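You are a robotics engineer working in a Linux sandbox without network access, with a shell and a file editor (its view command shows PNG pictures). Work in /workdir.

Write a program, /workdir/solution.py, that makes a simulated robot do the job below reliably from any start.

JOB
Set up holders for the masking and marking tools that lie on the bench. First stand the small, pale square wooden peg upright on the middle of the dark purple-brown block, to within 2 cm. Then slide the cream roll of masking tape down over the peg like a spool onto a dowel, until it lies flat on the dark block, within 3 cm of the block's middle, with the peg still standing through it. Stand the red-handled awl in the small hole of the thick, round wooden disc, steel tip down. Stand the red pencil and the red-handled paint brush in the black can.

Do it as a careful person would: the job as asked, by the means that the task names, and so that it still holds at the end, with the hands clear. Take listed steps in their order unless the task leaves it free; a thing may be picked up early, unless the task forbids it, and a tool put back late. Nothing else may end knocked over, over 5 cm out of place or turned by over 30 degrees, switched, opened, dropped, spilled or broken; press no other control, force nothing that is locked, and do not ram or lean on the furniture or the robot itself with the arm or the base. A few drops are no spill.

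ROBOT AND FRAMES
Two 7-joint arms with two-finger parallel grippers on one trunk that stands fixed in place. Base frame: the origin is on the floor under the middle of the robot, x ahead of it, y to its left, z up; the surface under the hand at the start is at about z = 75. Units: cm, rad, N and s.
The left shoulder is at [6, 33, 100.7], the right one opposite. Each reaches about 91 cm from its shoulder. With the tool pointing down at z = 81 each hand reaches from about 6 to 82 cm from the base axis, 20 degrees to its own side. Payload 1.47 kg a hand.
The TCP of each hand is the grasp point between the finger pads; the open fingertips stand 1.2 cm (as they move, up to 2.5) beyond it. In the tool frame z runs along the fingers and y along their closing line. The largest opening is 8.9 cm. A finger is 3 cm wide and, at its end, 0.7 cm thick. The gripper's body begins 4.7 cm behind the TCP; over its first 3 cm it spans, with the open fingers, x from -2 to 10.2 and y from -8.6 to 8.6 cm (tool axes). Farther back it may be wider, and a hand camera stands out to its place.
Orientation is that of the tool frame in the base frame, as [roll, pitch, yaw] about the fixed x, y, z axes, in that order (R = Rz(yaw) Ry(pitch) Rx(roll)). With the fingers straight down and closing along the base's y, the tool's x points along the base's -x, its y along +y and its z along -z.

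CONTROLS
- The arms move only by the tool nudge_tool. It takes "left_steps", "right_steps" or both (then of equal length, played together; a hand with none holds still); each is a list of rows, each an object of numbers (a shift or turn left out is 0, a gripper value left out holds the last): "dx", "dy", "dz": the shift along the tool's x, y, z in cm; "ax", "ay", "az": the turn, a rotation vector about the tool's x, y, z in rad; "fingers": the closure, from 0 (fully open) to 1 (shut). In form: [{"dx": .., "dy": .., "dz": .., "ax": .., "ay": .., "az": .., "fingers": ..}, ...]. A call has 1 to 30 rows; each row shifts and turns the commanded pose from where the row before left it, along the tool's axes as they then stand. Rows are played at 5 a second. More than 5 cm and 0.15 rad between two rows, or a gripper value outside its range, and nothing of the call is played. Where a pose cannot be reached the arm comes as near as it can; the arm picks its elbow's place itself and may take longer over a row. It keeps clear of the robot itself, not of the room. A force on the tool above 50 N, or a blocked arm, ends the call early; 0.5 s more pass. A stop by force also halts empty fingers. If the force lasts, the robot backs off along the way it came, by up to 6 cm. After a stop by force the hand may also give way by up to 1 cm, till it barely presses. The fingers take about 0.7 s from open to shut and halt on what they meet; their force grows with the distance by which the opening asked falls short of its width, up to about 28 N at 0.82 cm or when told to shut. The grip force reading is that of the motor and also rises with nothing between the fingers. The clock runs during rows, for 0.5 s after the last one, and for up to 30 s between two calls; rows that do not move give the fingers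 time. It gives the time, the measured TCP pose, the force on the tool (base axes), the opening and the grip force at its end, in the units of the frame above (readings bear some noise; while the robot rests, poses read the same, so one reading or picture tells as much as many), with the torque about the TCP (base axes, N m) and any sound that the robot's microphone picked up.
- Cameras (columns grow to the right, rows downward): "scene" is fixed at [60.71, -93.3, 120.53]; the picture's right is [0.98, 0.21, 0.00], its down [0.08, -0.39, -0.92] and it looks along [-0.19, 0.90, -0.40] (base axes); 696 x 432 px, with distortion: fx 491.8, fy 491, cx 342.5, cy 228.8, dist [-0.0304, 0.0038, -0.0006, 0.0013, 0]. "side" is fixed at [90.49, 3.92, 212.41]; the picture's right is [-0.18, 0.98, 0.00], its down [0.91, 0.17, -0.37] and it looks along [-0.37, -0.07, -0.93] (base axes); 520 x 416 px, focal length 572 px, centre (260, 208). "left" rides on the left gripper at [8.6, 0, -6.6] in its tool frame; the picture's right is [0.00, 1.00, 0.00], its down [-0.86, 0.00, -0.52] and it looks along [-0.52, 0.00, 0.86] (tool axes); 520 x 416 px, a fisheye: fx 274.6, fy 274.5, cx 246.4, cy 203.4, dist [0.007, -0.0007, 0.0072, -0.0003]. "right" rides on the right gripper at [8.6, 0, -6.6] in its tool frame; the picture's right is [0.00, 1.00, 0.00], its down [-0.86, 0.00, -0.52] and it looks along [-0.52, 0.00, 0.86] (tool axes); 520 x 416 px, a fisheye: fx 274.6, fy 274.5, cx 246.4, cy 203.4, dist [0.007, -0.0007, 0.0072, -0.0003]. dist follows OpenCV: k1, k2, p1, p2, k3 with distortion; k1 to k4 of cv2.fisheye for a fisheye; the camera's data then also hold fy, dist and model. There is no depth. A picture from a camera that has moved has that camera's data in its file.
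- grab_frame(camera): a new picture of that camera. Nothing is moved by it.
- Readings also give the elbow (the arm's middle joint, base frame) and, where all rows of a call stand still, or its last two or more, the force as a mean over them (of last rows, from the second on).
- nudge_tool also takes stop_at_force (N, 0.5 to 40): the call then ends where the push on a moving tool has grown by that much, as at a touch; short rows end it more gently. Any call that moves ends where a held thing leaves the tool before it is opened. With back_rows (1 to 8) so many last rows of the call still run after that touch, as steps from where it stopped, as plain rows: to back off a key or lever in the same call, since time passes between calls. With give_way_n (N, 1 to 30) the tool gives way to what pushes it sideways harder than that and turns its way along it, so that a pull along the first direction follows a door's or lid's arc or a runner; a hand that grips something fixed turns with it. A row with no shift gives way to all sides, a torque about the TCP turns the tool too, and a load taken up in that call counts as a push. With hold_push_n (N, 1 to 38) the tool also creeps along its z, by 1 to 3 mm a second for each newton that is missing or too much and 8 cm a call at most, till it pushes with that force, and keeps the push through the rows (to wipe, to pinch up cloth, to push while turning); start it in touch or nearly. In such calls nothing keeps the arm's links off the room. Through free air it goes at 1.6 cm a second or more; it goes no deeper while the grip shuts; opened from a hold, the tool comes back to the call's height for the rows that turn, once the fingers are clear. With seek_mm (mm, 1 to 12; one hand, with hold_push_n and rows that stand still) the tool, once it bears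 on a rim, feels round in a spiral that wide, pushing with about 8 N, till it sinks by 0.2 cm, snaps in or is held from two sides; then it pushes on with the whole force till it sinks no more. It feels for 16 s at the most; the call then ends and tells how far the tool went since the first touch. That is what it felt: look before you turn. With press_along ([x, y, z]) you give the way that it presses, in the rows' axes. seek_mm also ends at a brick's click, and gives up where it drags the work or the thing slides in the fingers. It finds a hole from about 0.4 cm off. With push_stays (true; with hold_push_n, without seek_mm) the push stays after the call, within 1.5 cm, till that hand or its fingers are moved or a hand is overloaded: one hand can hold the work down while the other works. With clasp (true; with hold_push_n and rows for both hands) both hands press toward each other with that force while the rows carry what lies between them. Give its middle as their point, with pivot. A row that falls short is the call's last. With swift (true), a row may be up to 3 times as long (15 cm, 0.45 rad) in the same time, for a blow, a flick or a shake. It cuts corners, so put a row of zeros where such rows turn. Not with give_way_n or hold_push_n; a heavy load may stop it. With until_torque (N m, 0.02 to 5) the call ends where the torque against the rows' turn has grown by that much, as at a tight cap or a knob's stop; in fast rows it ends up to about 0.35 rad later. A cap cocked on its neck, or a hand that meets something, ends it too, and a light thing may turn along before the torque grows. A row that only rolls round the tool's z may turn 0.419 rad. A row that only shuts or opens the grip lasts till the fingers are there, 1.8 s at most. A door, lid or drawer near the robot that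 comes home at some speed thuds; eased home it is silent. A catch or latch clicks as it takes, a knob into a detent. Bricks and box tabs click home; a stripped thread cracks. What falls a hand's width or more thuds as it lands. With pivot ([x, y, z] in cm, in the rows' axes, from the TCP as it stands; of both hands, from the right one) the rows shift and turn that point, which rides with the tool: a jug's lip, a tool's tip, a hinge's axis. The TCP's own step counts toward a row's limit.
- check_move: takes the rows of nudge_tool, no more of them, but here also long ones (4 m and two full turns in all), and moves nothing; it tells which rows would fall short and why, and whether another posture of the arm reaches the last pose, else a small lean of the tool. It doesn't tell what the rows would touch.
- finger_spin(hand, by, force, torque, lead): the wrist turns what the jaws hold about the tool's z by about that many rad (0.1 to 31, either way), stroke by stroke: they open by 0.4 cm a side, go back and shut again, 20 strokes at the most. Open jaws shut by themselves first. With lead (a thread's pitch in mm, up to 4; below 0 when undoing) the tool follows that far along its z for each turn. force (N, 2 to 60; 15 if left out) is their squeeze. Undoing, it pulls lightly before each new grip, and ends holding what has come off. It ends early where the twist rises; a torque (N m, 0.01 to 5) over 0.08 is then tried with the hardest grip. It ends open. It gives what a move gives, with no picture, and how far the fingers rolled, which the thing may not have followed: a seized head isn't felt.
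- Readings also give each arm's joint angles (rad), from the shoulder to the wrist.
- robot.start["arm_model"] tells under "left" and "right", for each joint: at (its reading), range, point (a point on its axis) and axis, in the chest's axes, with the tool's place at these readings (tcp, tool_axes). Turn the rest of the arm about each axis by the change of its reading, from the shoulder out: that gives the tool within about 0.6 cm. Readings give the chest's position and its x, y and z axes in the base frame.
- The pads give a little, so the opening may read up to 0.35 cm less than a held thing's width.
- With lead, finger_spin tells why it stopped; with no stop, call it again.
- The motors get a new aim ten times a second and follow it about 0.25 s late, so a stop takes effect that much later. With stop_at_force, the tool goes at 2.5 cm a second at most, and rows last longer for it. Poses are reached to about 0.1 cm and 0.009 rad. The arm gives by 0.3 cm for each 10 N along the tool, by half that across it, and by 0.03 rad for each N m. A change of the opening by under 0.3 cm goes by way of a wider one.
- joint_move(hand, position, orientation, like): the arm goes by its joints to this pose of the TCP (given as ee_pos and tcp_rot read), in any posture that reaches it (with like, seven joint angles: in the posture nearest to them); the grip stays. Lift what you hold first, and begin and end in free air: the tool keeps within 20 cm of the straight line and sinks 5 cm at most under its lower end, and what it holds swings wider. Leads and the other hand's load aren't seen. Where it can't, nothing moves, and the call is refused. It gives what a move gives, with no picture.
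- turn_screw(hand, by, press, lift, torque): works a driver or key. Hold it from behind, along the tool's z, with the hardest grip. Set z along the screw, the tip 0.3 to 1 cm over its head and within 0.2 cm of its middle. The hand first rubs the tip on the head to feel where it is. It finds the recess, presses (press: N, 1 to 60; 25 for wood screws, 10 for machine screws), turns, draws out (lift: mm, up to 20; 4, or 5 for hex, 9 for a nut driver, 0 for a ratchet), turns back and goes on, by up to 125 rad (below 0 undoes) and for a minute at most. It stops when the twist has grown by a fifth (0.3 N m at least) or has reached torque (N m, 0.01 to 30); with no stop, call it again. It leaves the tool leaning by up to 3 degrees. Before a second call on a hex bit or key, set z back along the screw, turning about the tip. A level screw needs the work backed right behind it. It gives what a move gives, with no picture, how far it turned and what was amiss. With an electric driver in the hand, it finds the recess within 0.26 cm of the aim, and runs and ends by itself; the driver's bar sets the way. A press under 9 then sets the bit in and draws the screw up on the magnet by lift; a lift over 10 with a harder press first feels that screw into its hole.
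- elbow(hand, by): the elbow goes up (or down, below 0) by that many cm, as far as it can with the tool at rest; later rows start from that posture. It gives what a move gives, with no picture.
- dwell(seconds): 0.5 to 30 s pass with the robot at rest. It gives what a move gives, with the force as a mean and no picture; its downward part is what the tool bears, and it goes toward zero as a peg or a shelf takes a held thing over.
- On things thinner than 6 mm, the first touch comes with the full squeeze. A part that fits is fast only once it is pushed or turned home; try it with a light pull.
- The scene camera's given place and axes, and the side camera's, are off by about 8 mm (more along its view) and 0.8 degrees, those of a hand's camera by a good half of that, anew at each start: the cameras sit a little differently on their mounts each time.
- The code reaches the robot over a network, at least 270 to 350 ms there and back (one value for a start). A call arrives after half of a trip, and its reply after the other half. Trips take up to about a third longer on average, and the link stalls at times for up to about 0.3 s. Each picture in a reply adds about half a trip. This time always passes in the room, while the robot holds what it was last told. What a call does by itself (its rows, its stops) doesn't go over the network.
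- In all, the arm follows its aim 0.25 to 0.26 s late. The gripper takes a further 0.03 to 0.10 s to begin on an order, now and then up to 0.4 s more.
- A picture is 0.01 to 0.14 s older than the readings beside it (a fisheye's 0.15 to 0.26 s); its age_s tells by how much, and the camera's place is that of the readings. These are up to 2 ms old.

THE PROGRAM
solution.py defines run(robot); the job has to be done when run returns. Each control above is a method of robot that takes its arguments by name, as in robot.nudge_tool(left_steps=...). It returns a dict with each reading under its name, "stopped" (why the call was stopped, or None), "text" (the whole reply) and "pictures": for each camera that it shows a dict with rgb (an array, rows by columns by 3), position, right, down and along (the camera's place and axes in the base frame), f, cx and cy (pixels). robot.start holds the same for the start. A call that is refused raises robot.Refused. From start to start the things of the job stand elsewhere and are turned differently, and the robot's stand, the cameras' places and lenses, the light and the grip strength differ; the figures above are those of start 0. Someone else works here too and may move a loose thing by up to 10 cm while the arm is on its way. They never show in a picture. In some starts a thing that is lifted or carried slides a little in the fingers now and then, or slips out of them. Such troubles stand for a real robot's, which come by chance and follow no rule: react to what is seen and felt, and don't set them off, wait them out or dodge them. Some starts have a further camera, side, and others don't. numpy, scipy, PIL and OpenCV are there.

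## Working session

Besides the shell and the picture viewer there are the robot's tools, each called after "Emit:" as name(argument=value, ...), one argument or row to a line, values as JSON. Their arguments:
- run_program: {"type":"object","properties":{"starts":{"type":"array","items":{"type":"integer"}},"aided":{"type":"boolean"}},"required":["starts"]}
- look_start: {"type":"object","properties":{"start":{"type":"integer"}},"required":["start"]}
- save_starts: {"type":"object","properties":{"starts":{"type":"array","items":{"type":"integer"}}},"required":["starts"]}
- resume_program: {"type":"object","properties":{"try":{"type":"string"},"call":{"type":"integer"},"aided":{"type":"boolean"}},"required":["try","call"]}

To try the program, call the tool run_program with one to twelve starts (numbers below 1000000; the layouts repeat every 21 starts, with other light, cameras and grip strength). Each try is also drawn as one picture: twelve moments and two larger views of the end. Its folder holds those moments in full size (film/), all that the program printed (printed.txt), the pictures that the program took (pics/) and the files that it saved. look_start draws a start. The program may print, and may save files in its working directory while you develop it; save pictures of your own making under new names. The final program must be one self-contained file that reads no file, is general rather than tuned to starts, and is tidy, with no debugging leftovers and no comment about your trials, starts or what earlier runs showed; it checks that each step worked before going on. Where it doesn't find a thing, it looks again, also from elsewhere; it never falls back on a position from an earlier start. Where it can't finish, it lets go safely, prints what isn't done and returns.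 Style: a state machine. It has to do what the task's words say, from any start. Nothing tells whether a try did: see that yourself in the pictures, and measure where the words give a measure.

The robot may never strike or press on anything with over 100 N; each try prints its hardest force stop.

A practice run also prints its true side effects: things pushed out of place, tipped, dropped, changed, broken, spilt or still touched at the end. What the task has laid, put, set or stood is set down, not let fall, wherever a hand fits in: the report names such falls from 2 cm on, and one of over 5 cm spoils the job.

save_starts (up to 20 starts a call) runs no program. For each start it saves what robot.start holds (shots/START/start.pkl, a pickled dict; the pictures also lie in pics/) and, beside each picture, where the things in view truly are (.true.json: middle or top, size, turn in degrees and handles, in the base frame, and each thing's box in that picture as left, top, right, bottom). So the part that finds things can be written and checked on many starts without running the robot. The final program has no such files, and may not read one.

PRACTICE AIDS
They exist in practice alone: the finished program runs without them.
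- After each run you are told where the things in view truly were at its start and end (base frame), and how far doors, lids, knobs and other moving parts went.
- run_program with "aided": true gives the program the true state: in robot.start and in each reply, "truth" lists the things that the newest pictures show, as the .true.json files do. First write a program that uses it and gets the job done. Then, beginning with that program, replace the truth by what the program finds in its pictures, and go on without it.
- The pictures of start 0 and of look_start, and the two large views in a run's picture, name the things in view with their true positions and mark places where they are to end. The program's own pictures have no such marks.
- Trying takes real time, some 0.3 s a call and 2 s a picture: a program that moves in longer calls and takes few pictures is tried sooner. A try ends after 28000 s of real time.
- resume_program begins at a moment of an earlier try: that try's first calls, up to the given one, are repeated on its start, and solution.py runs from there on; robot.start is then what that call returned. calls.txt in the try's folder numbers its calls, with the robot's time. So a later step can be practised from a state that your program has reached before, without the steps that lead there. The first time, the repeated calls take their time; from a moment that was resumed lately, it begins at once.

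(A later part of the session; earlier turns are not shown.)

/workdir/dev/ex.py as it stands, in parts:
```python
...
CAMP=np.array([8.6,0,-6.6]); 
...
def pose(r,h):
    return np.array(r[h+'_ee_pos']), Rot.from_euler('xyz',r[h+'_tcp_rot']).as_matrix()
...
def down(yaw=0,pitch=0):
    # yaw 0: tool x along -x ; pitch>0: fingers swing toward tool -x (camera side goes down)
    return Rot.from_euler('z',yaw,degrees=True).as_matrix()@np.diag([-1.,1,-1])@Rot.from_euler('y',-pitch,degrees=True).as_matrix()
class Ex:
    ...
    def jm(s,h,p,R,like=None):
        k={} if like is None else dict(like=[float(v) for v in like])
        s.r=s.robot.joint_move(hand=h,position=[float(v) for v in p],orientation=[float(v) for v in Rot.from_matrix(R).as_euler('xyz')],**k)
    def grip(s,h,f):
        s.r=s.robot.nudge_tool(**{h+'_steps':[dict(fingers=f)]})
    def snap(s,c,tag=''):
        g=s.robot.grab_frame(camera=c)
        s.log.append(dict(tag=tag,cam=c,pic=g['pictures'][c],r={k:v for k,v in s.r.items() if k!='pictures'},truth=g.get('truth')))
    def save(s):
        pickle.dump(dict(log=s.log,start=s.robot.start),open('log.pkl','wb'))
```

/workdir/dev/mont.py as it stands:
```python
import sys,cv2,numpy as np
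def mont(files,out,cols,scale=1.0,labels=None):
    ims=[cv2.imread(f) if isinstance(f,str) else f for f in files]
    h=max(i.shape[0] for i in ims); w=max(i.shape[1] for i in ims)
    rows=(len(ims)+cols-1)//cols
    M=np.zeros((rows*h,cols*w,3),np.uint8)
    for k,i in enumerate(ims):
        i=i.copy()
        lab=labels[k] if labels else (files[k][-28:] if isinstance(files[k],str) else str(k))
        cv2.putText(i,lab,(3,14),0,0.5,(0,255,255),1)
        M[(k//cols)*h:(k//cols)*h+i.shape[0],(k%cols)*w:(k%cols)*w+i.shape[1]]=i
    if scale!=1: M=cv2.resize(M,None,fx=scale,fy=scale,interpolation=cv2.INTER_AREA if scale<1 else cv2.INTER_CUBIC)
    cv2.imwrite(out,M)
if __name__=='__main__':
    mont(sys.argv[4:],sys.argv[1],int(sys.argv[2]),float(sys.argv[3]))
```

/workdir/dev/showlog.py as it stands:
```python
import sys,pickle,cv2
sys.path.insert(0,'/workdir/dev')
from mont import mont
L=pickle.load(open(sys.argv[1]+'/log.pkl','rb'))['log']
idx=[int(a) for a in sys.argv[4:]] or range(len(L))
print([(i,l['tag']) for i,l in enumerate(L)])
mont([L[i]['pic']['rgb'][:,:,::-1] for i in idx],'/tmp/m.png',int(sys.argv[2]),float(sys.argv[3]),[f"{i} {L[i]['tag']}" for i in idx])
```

View /tmp/m.png

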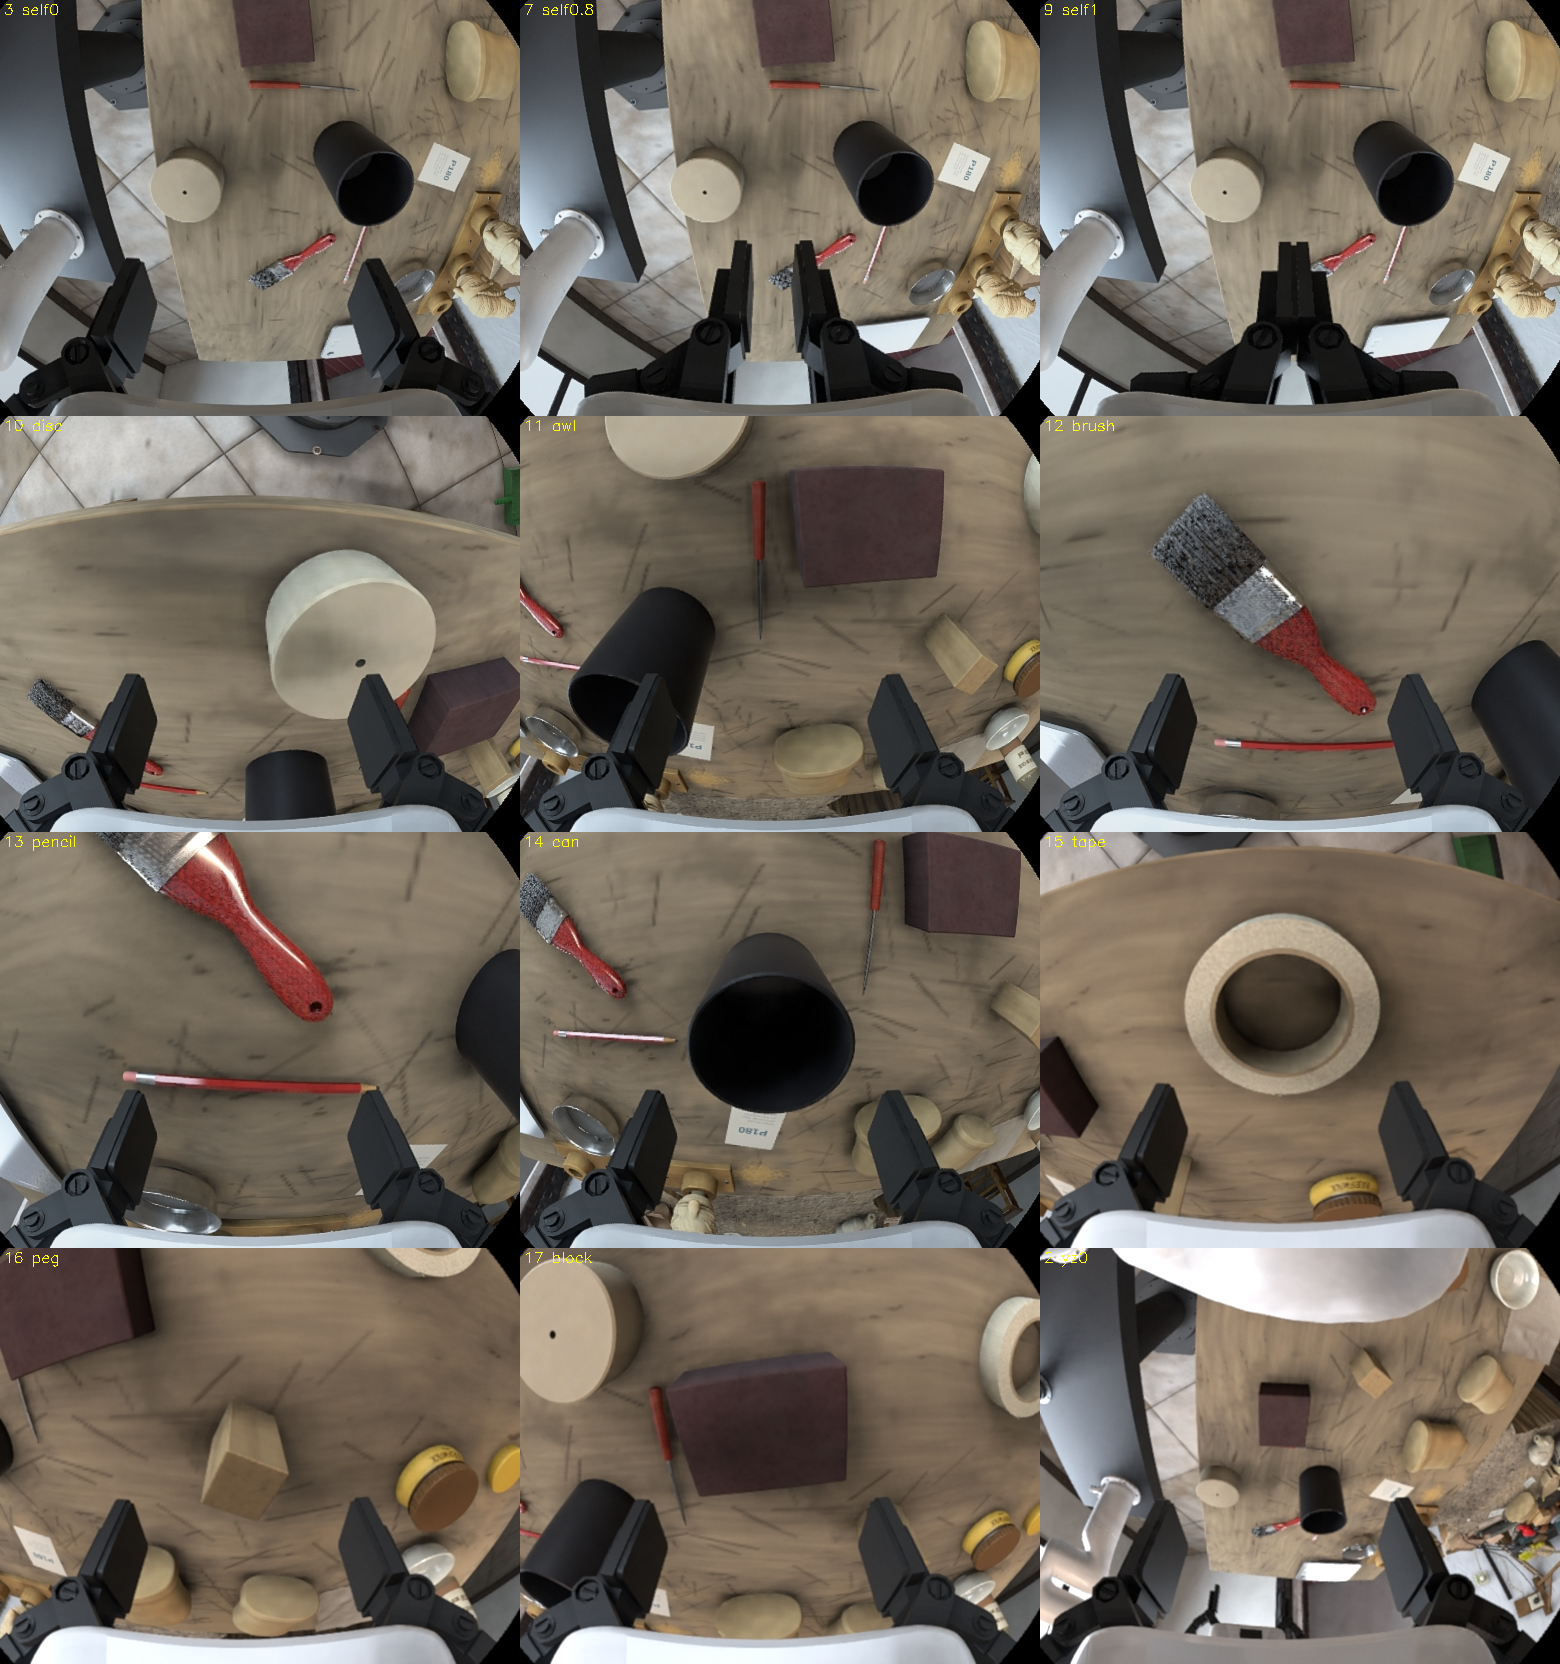

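```bash
cd /workdir
cat > dev/kin.py <<'E'
import numpy as np
from scipy.spatial.transform import Rotation as Rot
def skew(v):
    return np.array([[0,-v[2],v[1]],[v[2],0,-v[0]],[-v[1],v[0],0.]])
class Arm:
    def __init__(s,start,h):
        m=start['arm_model'][h]; c=np.array(start['chest position']); A=np.array(start['chest axes']).T
        s.at=np.array(m['at']); s.lo,s.hi=np.array(m['range']).T
        s.pt=np.array(m['point'])@A.T+c; ax=np.array(m['axis'])@A.T; s.ax=ax/np.linalg.norm(ax,axis=1,keepdims=True)
        s.tcp=A@np.array(m['tcp'])+c; s.R0=Rot.from_matrix(A@np.array(m['tool_axes']).T).as_matrix()
        s.K=np.array([skew(a) for a in s.ax]); s.K2=s.K@s.K
    def fk(s,q):
        q=np.atleast_2d(q); d=q-s.at; n=len(q)
        R=np.tile(np.eye(3),(n,1,1)); t=np.zeros((n,3)); P=np.empty((n,7,3)); A=np.empty((n,7,3))
        for i in range(7):
            P[:,i]=R@s.pt[i]+t; A[:,i]=R@s.ax[i]
            R=R@(np.eye(3)+np.sin(d[:,i])[:,None,None]*s.K[i]+(1-np.cos(d[:,i]))[:,None,None]*s.K2[i])
            t=P[:,i]-R@s.pt[i]
        return R@s.tcp+t,R@s.R0,P,A
    def ik(s,p,R,q,iters=40,rest=None):
        q=np.array(q,float)
        for it in range(iters):
            p0,R0,P,A=s.fk(q)
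            e=np.hstack([(p-p0)/30,Rot.from_matrix(R@R0.transpose(0,2,1)).as_rotvec()])
            J=np.concatenate([np.cross(A,p0[:,None]-P)/30,A],2).transpose(0,2,1)
            Ji=J.transpose(0,2,1)@np.linalg.inv(J@J.transpose(0,2,1)+1e-3*np.eye(6))
            dq=(Ji@e[...,None])[...,0]
            if rest is not None and it<iters-8:
                g=0.2*(rest-q)*np.array([0,0,1,0,.3,0,0]); dq+=g-(Ji@(J@g[...,None]))[...,0]
            dq*=np.minimum(1,0.4/(np.abs(dq).max(1,keepdims=True)+1e-9))
            q=np.clip(q+dq,s.lo+.12,s.hi-.12)
        return q,np.linalg.norm(e,axis=1)<2e-3
    def solve(s,p,R,near):
        rng=np.random.default_rng(0)
        seeds=np.tile(s.at,(40,1)); seeds[:,6]=rng.uniform(-3,3,40); seeds[:,4]=rng.uniform(-1.5,1.5,40); seeds[0]=near
        q,ok=s.ik(np.array(p,float),R,seeds,60,rest=np.zeros(7))
        el=s.fk(q)[2][:,3,2]
        c=np.abs(q-near).sum(1)+np.maximum(0,122-el)*.3+1e3*~ok
        i=c.argmin(); return q[i],ok[i]
E
python3 - <<'E'
import sys,pickle; sys.path.insert(0,'/workdir/dev')
from kin import *; from ex import *
D=pickle.load(open('/workdir/runs/004_start0/log.pkl','rb'))
np.set_printoptions(precision=3,suppress=True,linewidth=150)
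for h in ('left','right'):
    a=Arm(D['start'],h)
    for l in D['log'][8:]:
        p,R,P,A=a.fk(np.array(l['r'][h+'_joint angles'])); p1,R1=pose(l['r'],h)
        if l['cam']==h:
            c=l['pic']; Rc=np.column_stack([c['right'],c['down'],c['along']])
            print(h,l['tag'],p[0]-p1,Rot.from_matrix(R[0].T@R1).as_rotvec(),'cam',R1.T@(c['position']-p1),Rot.from_matrix((R1@CAMR).T@Rc).as_rotvec(),l['r'][h+'_joint angles'])
a=Arm(D['start'],'left')
for p,R in (([45,14,113],down(-90,58.7)),([45,14,110],down(90,-58.7)),([45,10,110],down(90,-58.7))):
    q,ok=a.solve(p,R,a.at); print(q,ok,a.fk(q)[2][0,3:5])
E
```

```text
left yz1 [-0.008 -0.003  0.016] [0.001 0.002 0.   ] cam [ 8.603  0.058 -6.594] [0.001 0.003 0.   ] [2.932, -1.716, -0.232, 1.737, -1.497, 2.714, -3.061]
left tape [0.061 0.004 0.031] [-0.001  0.     0.001] cam [ 8.573 -0.026 -6.573] [-0.001 -0.001  0.   ] [1.843, -1.677, -1.293, 2.45, -1.421, 1.829, -1.986]
left peg [0.065 0.06  0.01 ] [0.001 0.001 0.002] cam [ 8.584  0.052 -6.459] [ 0.001  0.002 -0.001] [2.499, -1.445, -1.37, 1.707, -1.419, 1.752, -2.054]
left block [0.    0.009 0.035] [-0.    -0.001 -0.001] cam [ 8.537  0.007 -6.621] [ 0.001 -0.    -0.001] [2.691, -1.408, -1.381, 1.841, -1.36, 1.709, -1.723]
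right self1 [0.035 0.011 0.088] [ 0.002 -0.001  0.   ] cam [ 8.66   0.054 -6.68 ] [0.003 0.002 0.001] [1.068, -0.14, -0.534, 1.93, -0.072, 1.332, -1.014]
right disc [ 0.005 -0.014 -0.006] [ 0.001  0.    -0.002] cam [ 8.64   0.022 -6.68 ] [0.002 0.    0.   ] [1.141, -0.291, -0.803, 2.663, -0.321, 0.709, -2.539]
right awl [-0.003  0.044  0.013] [ 0.002  0.001 -0.001] cam [ 8.6    0.012 -6.67 ] [-0.001  0.002  0.001] [1.175, 0.377, -0.737, 1.831, 0.288, 1.044, -2.813]
right brush [-0.043 -0.036 -0.035] [-0.002 -0.001  0.001] cam [ 8.62   0.047 -6.64 ] [-0.     0.001 -0.001] [-1.323, 0.799, 1.354, 2.155, -0.953, 1.033, -2.573]
right pencil [-0.003  0.042 -0.013] [ 0.002 -0.001  0.   ] cam [ 8.577 -0.003 -6.687] [0.001 0.001 0.001] [-0.963, 0.908, 1.173, 1.784, -0.935, 1.127, -2.613]
right can [ 0.02  -0.061  0.003] [-0.    -0.001 -0.   ] cam [ 8.607  0.057 -6.69 ] [ 0.     0.002 -0.002] [-0.688, 0.759, 1.319, 1.693, -0.752, 1.311, -2.365]
[ 0.511 -0.332 -0.453  2.176  0.919  1.313  1.371] True [[  2.69   37.505 129.943]
 [ 37.549  34.312 127.108]]
[ 0.121 -0.277 -0.126  2.225  1.023  1.367 -1.892] True [[  3.1    34.021 130.314]
 [ 37.795  33.847 124.873]]
[ 0.278 -0.277 -0.159  2.232  1.049  1.257 -1.841] True [[  3.342  34.627 130.31 ]
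 [ 37.682  30.039 124.557]]
```

```bash
cd /workdir; cat >> dev/ex.py <<'E'
from kin import Arm
class Ex2(Ex):
    def __init__(s,robot):
        super().__init__(robot); s.arm={h:Arm(robot.start,h) for h in ('left','right')}
    def to(s,h,p,R):
        q0=np.array(s.r[h+'_joint angles']); q,ok=s.arm[h].solve(p,R,q0)
        if not ok: print('no ik',h,p); return False
        t=s.r['time']
        try: s.jm(h,p,R,q)
        except s.robot.Refused as x: print('refused',h,p,x); return False
        print(h,np.round(p,1),'dq',np.abs(q-q0).max().round(2),'t',round(s.r['time']-t,1),'qerr',np.round(np.array(s.r[h+'_joint angles'])-q,2),s.r['stopped'])
        return True
E
cat > solution.py <<'E'
import sys; sys.path.insert(0,'/workdir/dev')
from ex import *
def run(robot):
    e=Ex2(robot)
    e.to('right',[45,-20,105],down(0))
    e.to('left',[45,20,116],down(-90,58.7))
    e.to('left',[45,-2,116],down(-90,58.7))
    for f in (0,1):
        e.grip('right',f); e.snap('left','xz%g'%f)
    e.to('left',[45,14,124],down(-90,58.7))
    e.snap('left','far')
    e.to('right',[45,-20,105],down(90))
    e.snap('left','far')
    e.to('left',[45,-6,114],down(-90,58.7))
    for f in (0,0.5,0.8,1):
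        e.grip('right',f); e.snap('left','yz%g'%f)
    e.to('left',[45,-6,108],down(-90,80))
    e.grip('right',0.8); e.snap('left','below')
    e.save()
E
```

```text
(no output)
```

Emit:
run_program(
  starts=[1],
  aided=true,
)

```text
start 1: the program ran to its end; ended at 36 s after 23 calls; force stops 0; side effects: none; picture: runs/005_start1/film.png
truly, at the start (base frame, cm): upright wood block middle [47.7, 1.6, 78.9], turned -165.0 degrees; dark wood block middle [34.6, 3.6, 77.2], turned 108.0 degrees; masking tape middle [42.9, 26.3, 76.2], turned 125.0 degrees; red-handled awl middle [47.5, -7.0, 75.4], turned -90.0 degrees; bored round plinth middle [33.0, -28.1, 77.3], turned 160.0 degrees; pencil middle [70.5, -29.3, 75.4], turned -165.0 degrees; black can middle [52.4, -16.2, 81.0], turned 2.0 degrees; paint brush middle [54.2, -33.0, 75.7], turned 59.0 degrees
truly, at the end (base frame, cm): upright wood block middle [47.7, 1.6, 78.9], turned -165.0 degrees; dark wood block middle [34.6, 3.6, 77.2], turned 108.0 degrees; masking tape middle [42.9, 26.3, 76.2], turned 125.0 degrees; red-handled awl middle [47.5, -7.0, 75.4], turned -90.0 degrees; bored round plinth middle [33.0, -28.1, 77.3], turned 160.0 degrees; pencil middle [70.5, -29.3, 75.4], turned -165.0 degrees; black can middle [52.4, -16.2, 81.0], turned 2.0 degrees; paint brush middle [54.2, -33.0, 75.7], turned 59.0 degrees; sandpaper sheet middle [74.0, -18.0, 75.0]; pale torso blank middle [76.4, 0.9, 78.2], turned 96.0 degrees
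right [ 45 -20 105] dq 0.89 t 2.0 qerr [ 0.01  0.   -0.   -0.    0.    0.01  0.  ] None
left [ 45  20 116] dq 3.76 t 5.5 qerr [ 0.01  0.   -0.01 -0.   -0.   -0.    0.  ] None
left [ 45  -2 116] dq 0.6 t 1.9 qerr [-0.03  0.    0.03 -0.01  0.    0.01  0.  ] None
left [ 45  14 124] dq 0.46 t 2.3 qerr [ 0.02 -0.   -0.02 -0.   -0.01 -0.    0.  ] None
right [ 45 -20 105] dq 4.7 t 7.0 qerr [-0.02 -0.    0.02  0.    0.   -0.   -0.01] None
left [ 45  -6 114] dq 0.57 t 2.5 qerr [-0.09  0.    0.08 -0.    0.01  0.02 -0.01] None
left [ 45  -6 108] dq 0.57 t 2.3 qerr [ 0.01 -0.   -0.01 -0.   -0.   -0.    0.  ] None
```

```bash
cd /workdir; python3 dev/showlog.py runs/005_start1 3 1
```

```text
[(0, 'xz0'), (1, 'xz1'), (2, 'far'), (3, 'far'), (4, 'yz0'), (5, 'yz0.5'), (6, 'yz0.8'), (7, 'yz1'), (8, 'below')]
```

View /tmp/m.png

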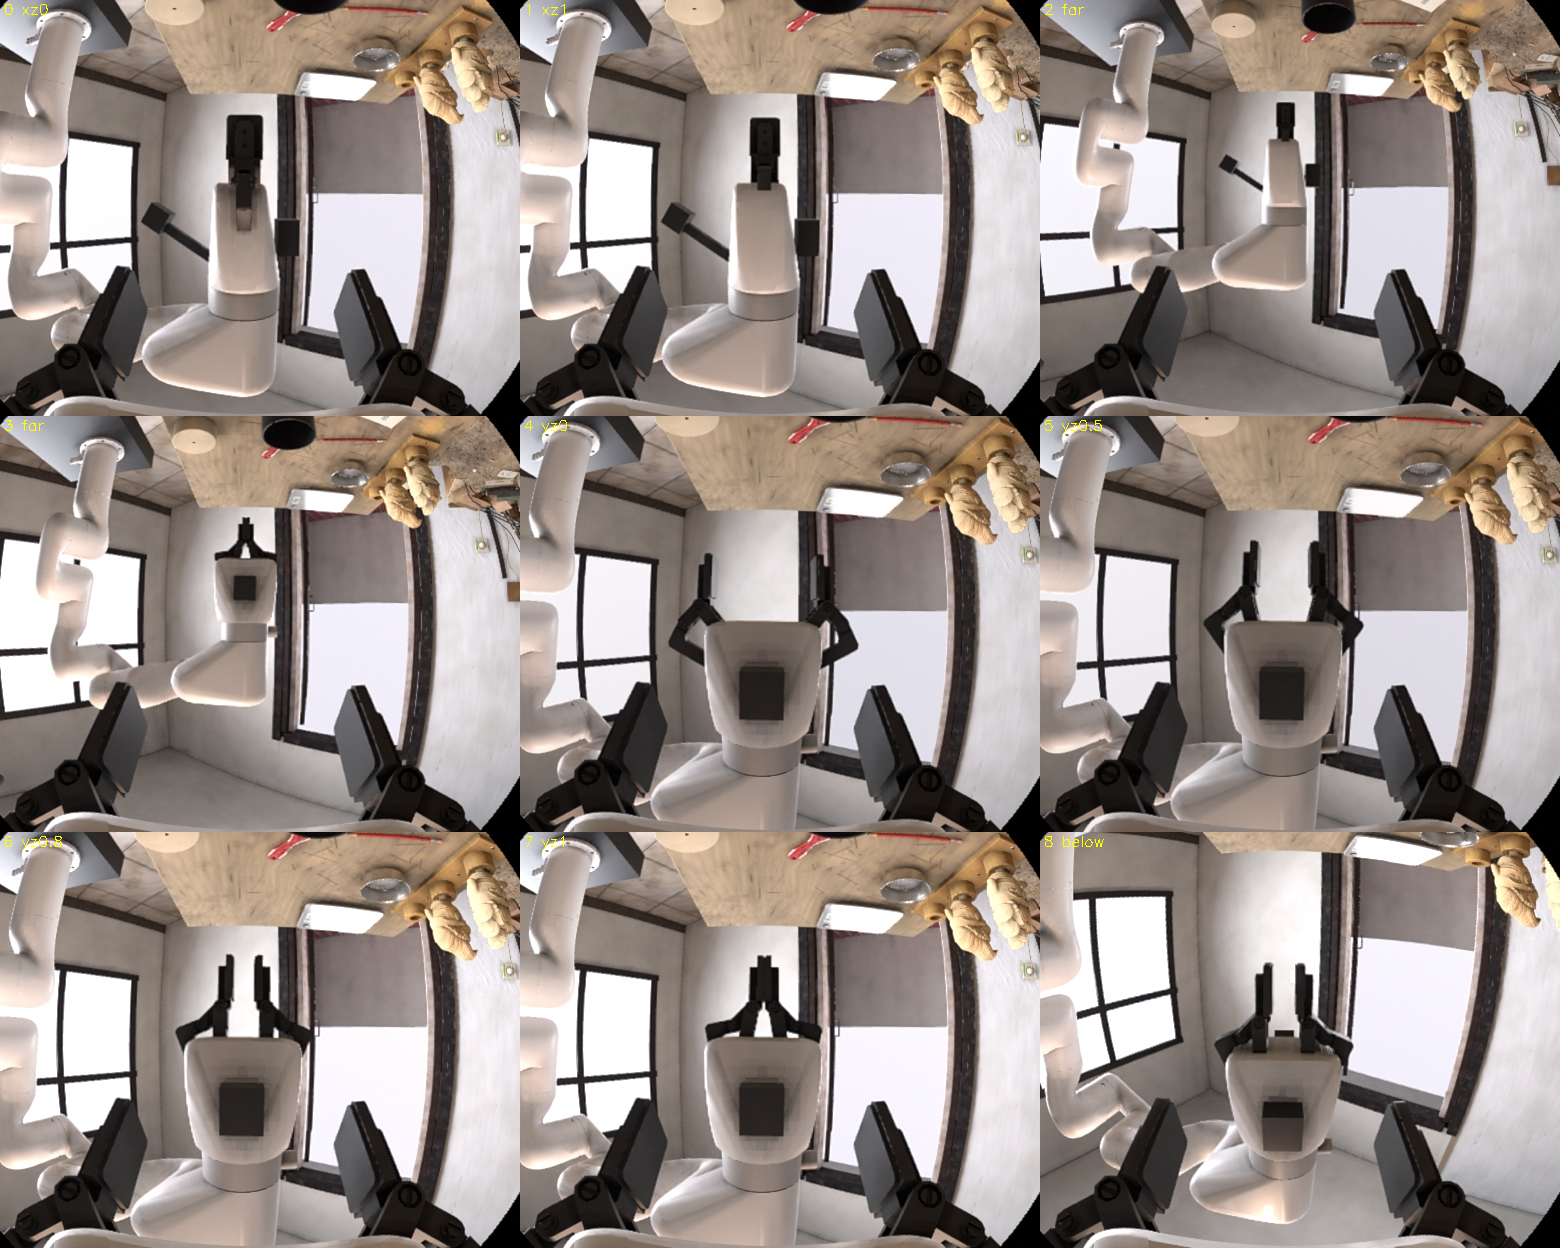

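```bash
cd /workdir; cat > dev/cam.py <<'E'
import numpy as np, cv2
def project(c,P):
    R=np.column_stack([c['right'],c['down'],c['along']])
    X=(P-c['position'])@R
    r=np.hypot(X[...,0],X[...,1])+1e-9
    if c.get('model')=='fisheye':
        th=np.arctan2(r,X[...,2]); k=c['dist']; t2=th*th
        s=th*(1+t2*(k[0]+t2*(k[1]+t2*(k[2]+t2*k[3]))))/r
    else:
        s=1/X[...,2]
        if 'dist' in c: t2=(r*s)**2; s=s*(1+t2*(c['dist'][0]+t2*c['dist'][1]))
    return np.stack([c['cx']+c['f']*s*X[...,0],c['cy']+c.get('fy',c['f'])*s*X[...,1]],-1)
def planeview(c,o,u,v,ur,vr,res,gamma=1,grid=True):
    a=np.arange(ur[0],ur[1],res); b=np.arange(vr[0],vr[1],res)
    P=o+a[None,:,None]*u+b[:,None,None]*v
    uv=project(c,P).astype(np.float32)
    im=cv2.remap(c['rgb'][:,:,::-1].copy(),uv[...,0],uv[...,1],cv2.INTER_CUBIC)
    im=(255*(im/255.)**gamma).astype(np.uint8)
    if grid:
        ov=im.copy()
        for x in range(int(np.ceil(ur[0])),int(ur[1])+1):
            i=int(round((x-ur[0])/res)); cv2.line(ov,(i,0),(i,im.shape[0]),(0,0,255) if x%5==0 else (0,200,0),1)
        for y in range(int(np.ceil(vr[0])),int(vr[1])+1):
            i=int(round((y-vr[0])/res)); cv2.line(ov,(0,i),(im.shape[1],i),(0,0,255) if y%5==0 else (0,200,0),1)
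        im=cv2.addWeighted(im,.65,ov,.35,0)
        for x in range(int(np.ceil(ur[0])),int(ur[1])+1):
            if x%5==0: cv2.putText(im,str(x),(int((x-ur[0])/res),im.shape[0]-4),0,.45,(255,0,0),1)
        for y in range(int(np.ceil(vr[0])),int(vr[1])+1):
            if y%5==0: cv2.putText(im,str(y),(0,int((y-vr[0])/res)),0,.45,(255,0,0),1)
    return im
E
python3 - <<'E'
import sys,pickle; sys.path.insert(0,'/workdir/dev')
from cam import *; from ex import *
L=pickle.load(open('/workdir/runs/005_start1/log.pkl','rb'))['log']
ims=[]
p,R=pose(L[1]['r'],'right'); ims.append(planeview(L[1]['pic'],p,R[:,0],R[:,2],(-8,13),(-27,4),0.036,0.6))
p,R=pose(L[6]['r'],'right'); ims.append(planeview(L[6]['pic'],p,R[:,1],R[:,2],(-7,7),(-27,4),0.036,0.5))
p,R=pose(L[4]['r'],'right'); ims.append(planeview(L[4]['pic'],p,R[:,1],R[:,2],(-10,10),(-27,4),0.036,0.5))
cv2.imwrite('/tmp/m.png',np.hstack(ims))
print(L[6]['r']['right_grip_width'],L[5]['r']['right_grip_width'],L[7]['r']['right_grip_width'])
L=pickle.load(open('/workdir/runs/004_start0/log.pkl','rb'))['log']
def ob(l,c,yaw,ur,vr):
    a=np.radians(yaw); u=np.array([np.cos(a),np.sin(a),0]); v=np.array([np.sin(a),-np.cos(a),0])
    return planeview(L[l]['pic'],np.array(c),u,v,ur,vr,0.025,0.8)
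a=np.vstack([ob(11,[52.5,-7,75.5],0,(-10,10),(-2,2)),ob(13,[64.9,-34.9,75.4],87,(-10,10),(-2,2)),ob(12,[52.9,-37.1,75.9],-139,(-10,10),(-3.5,3.5))])
b=np.vstack([ob(15,[40.6,25.9,77.5],0,(-7,7),(-6.5,6.5)),ob(10,[39.4,-12.4,79.6],0,(-7,7),(-1,1))])
cv2.imwrite('/tmp/m2.png',np.hstack([a,b]))
E
```

```text
1.77 4.49 0.0
```

View /tmp/m.png

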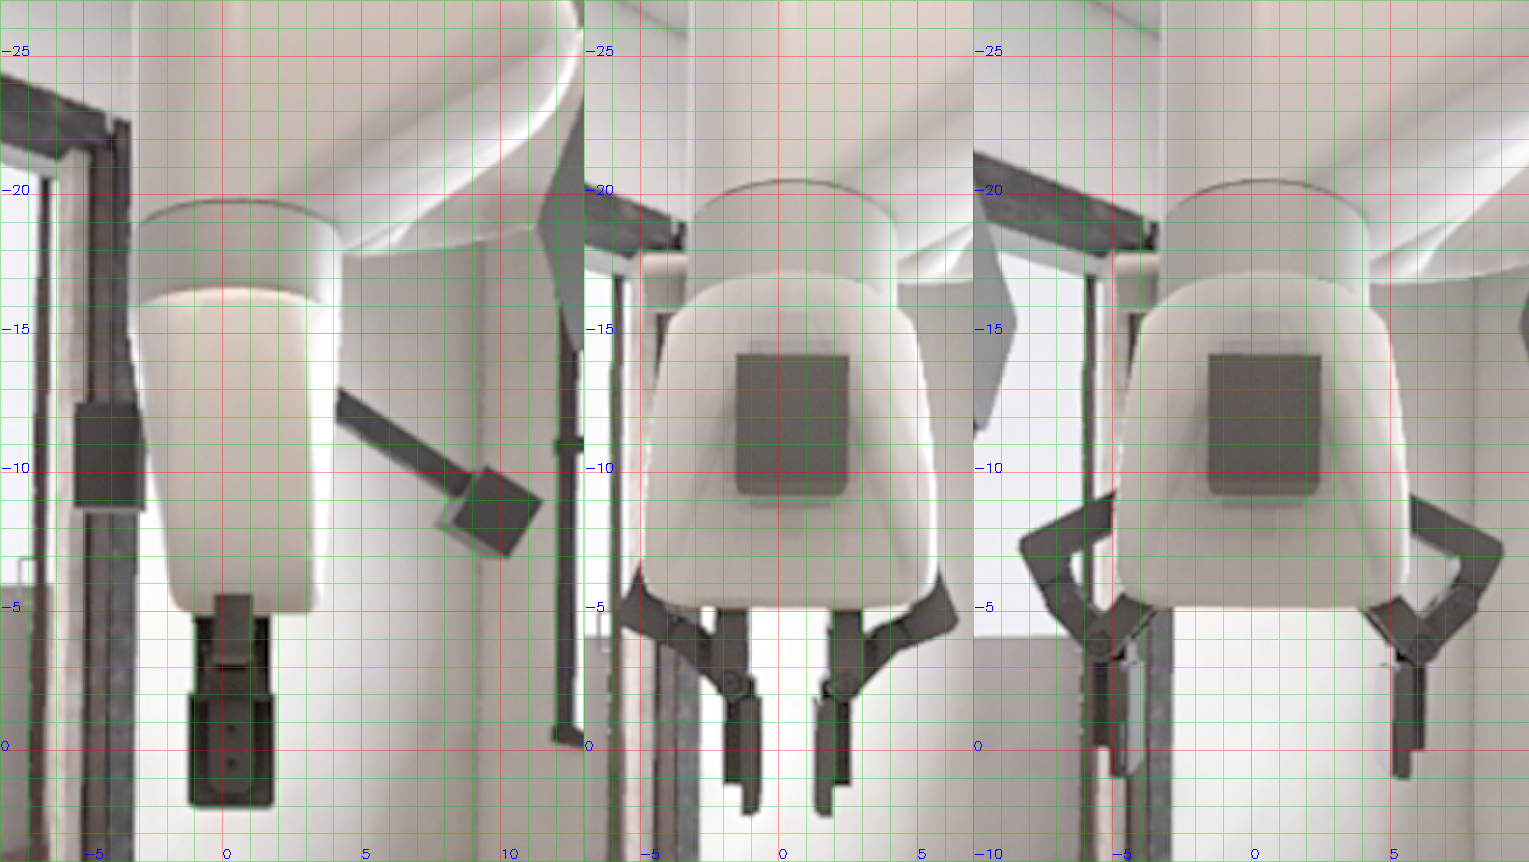

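View /tmp/m2.png

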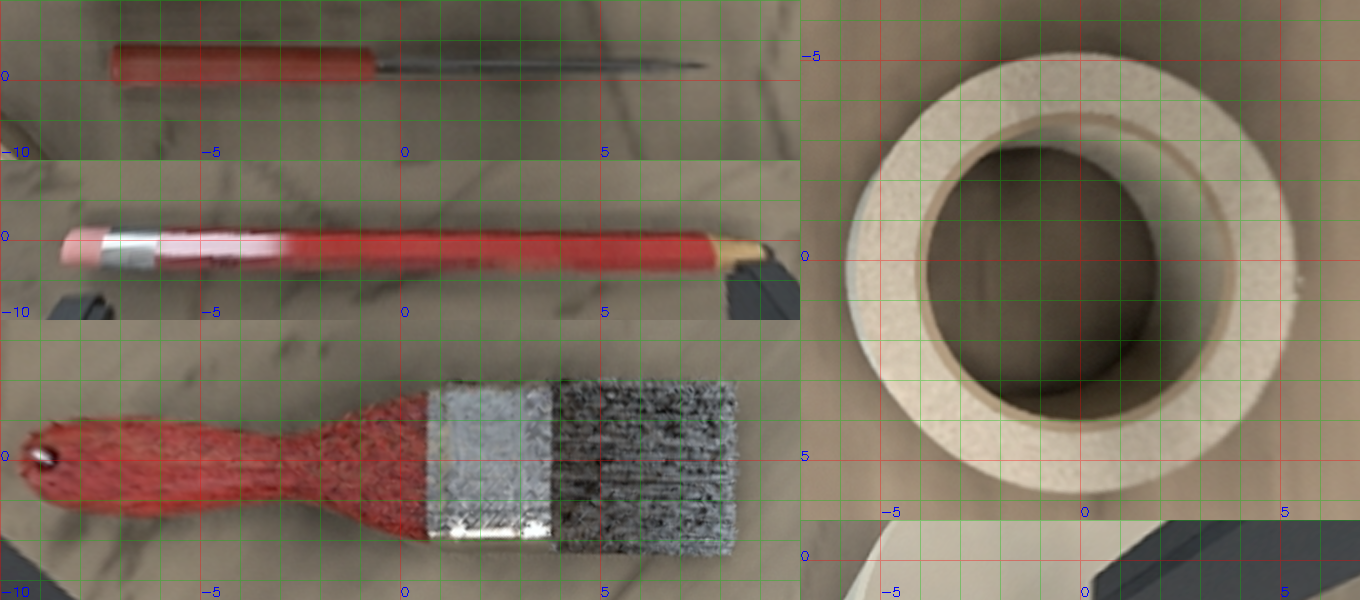

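```bash
cd /workdir
cat > solution.py <<'E'
import sys; sys.path.insert(0,'/workdir/dev')
from ex import *
def run(robot):
    e=Ex2(robot)
    for h,s,views in (('left',1,[(36,12,0),(52,12,15),(56,28,40),(40,28,65),(38,42,30)]),('right',-1,[(36,-18,0),(52,-12,15),(56,-28,40),(40,-32,65),(44,-46,30)])):
        for x,y,yaw in views:
            R=down(s*yaw,-20); p=np.array([x,y,116])-R@CAMP
            e.to(h,p,R); e.snap(h,'survey')
    e.save()
E
```

```text
(no output)
```

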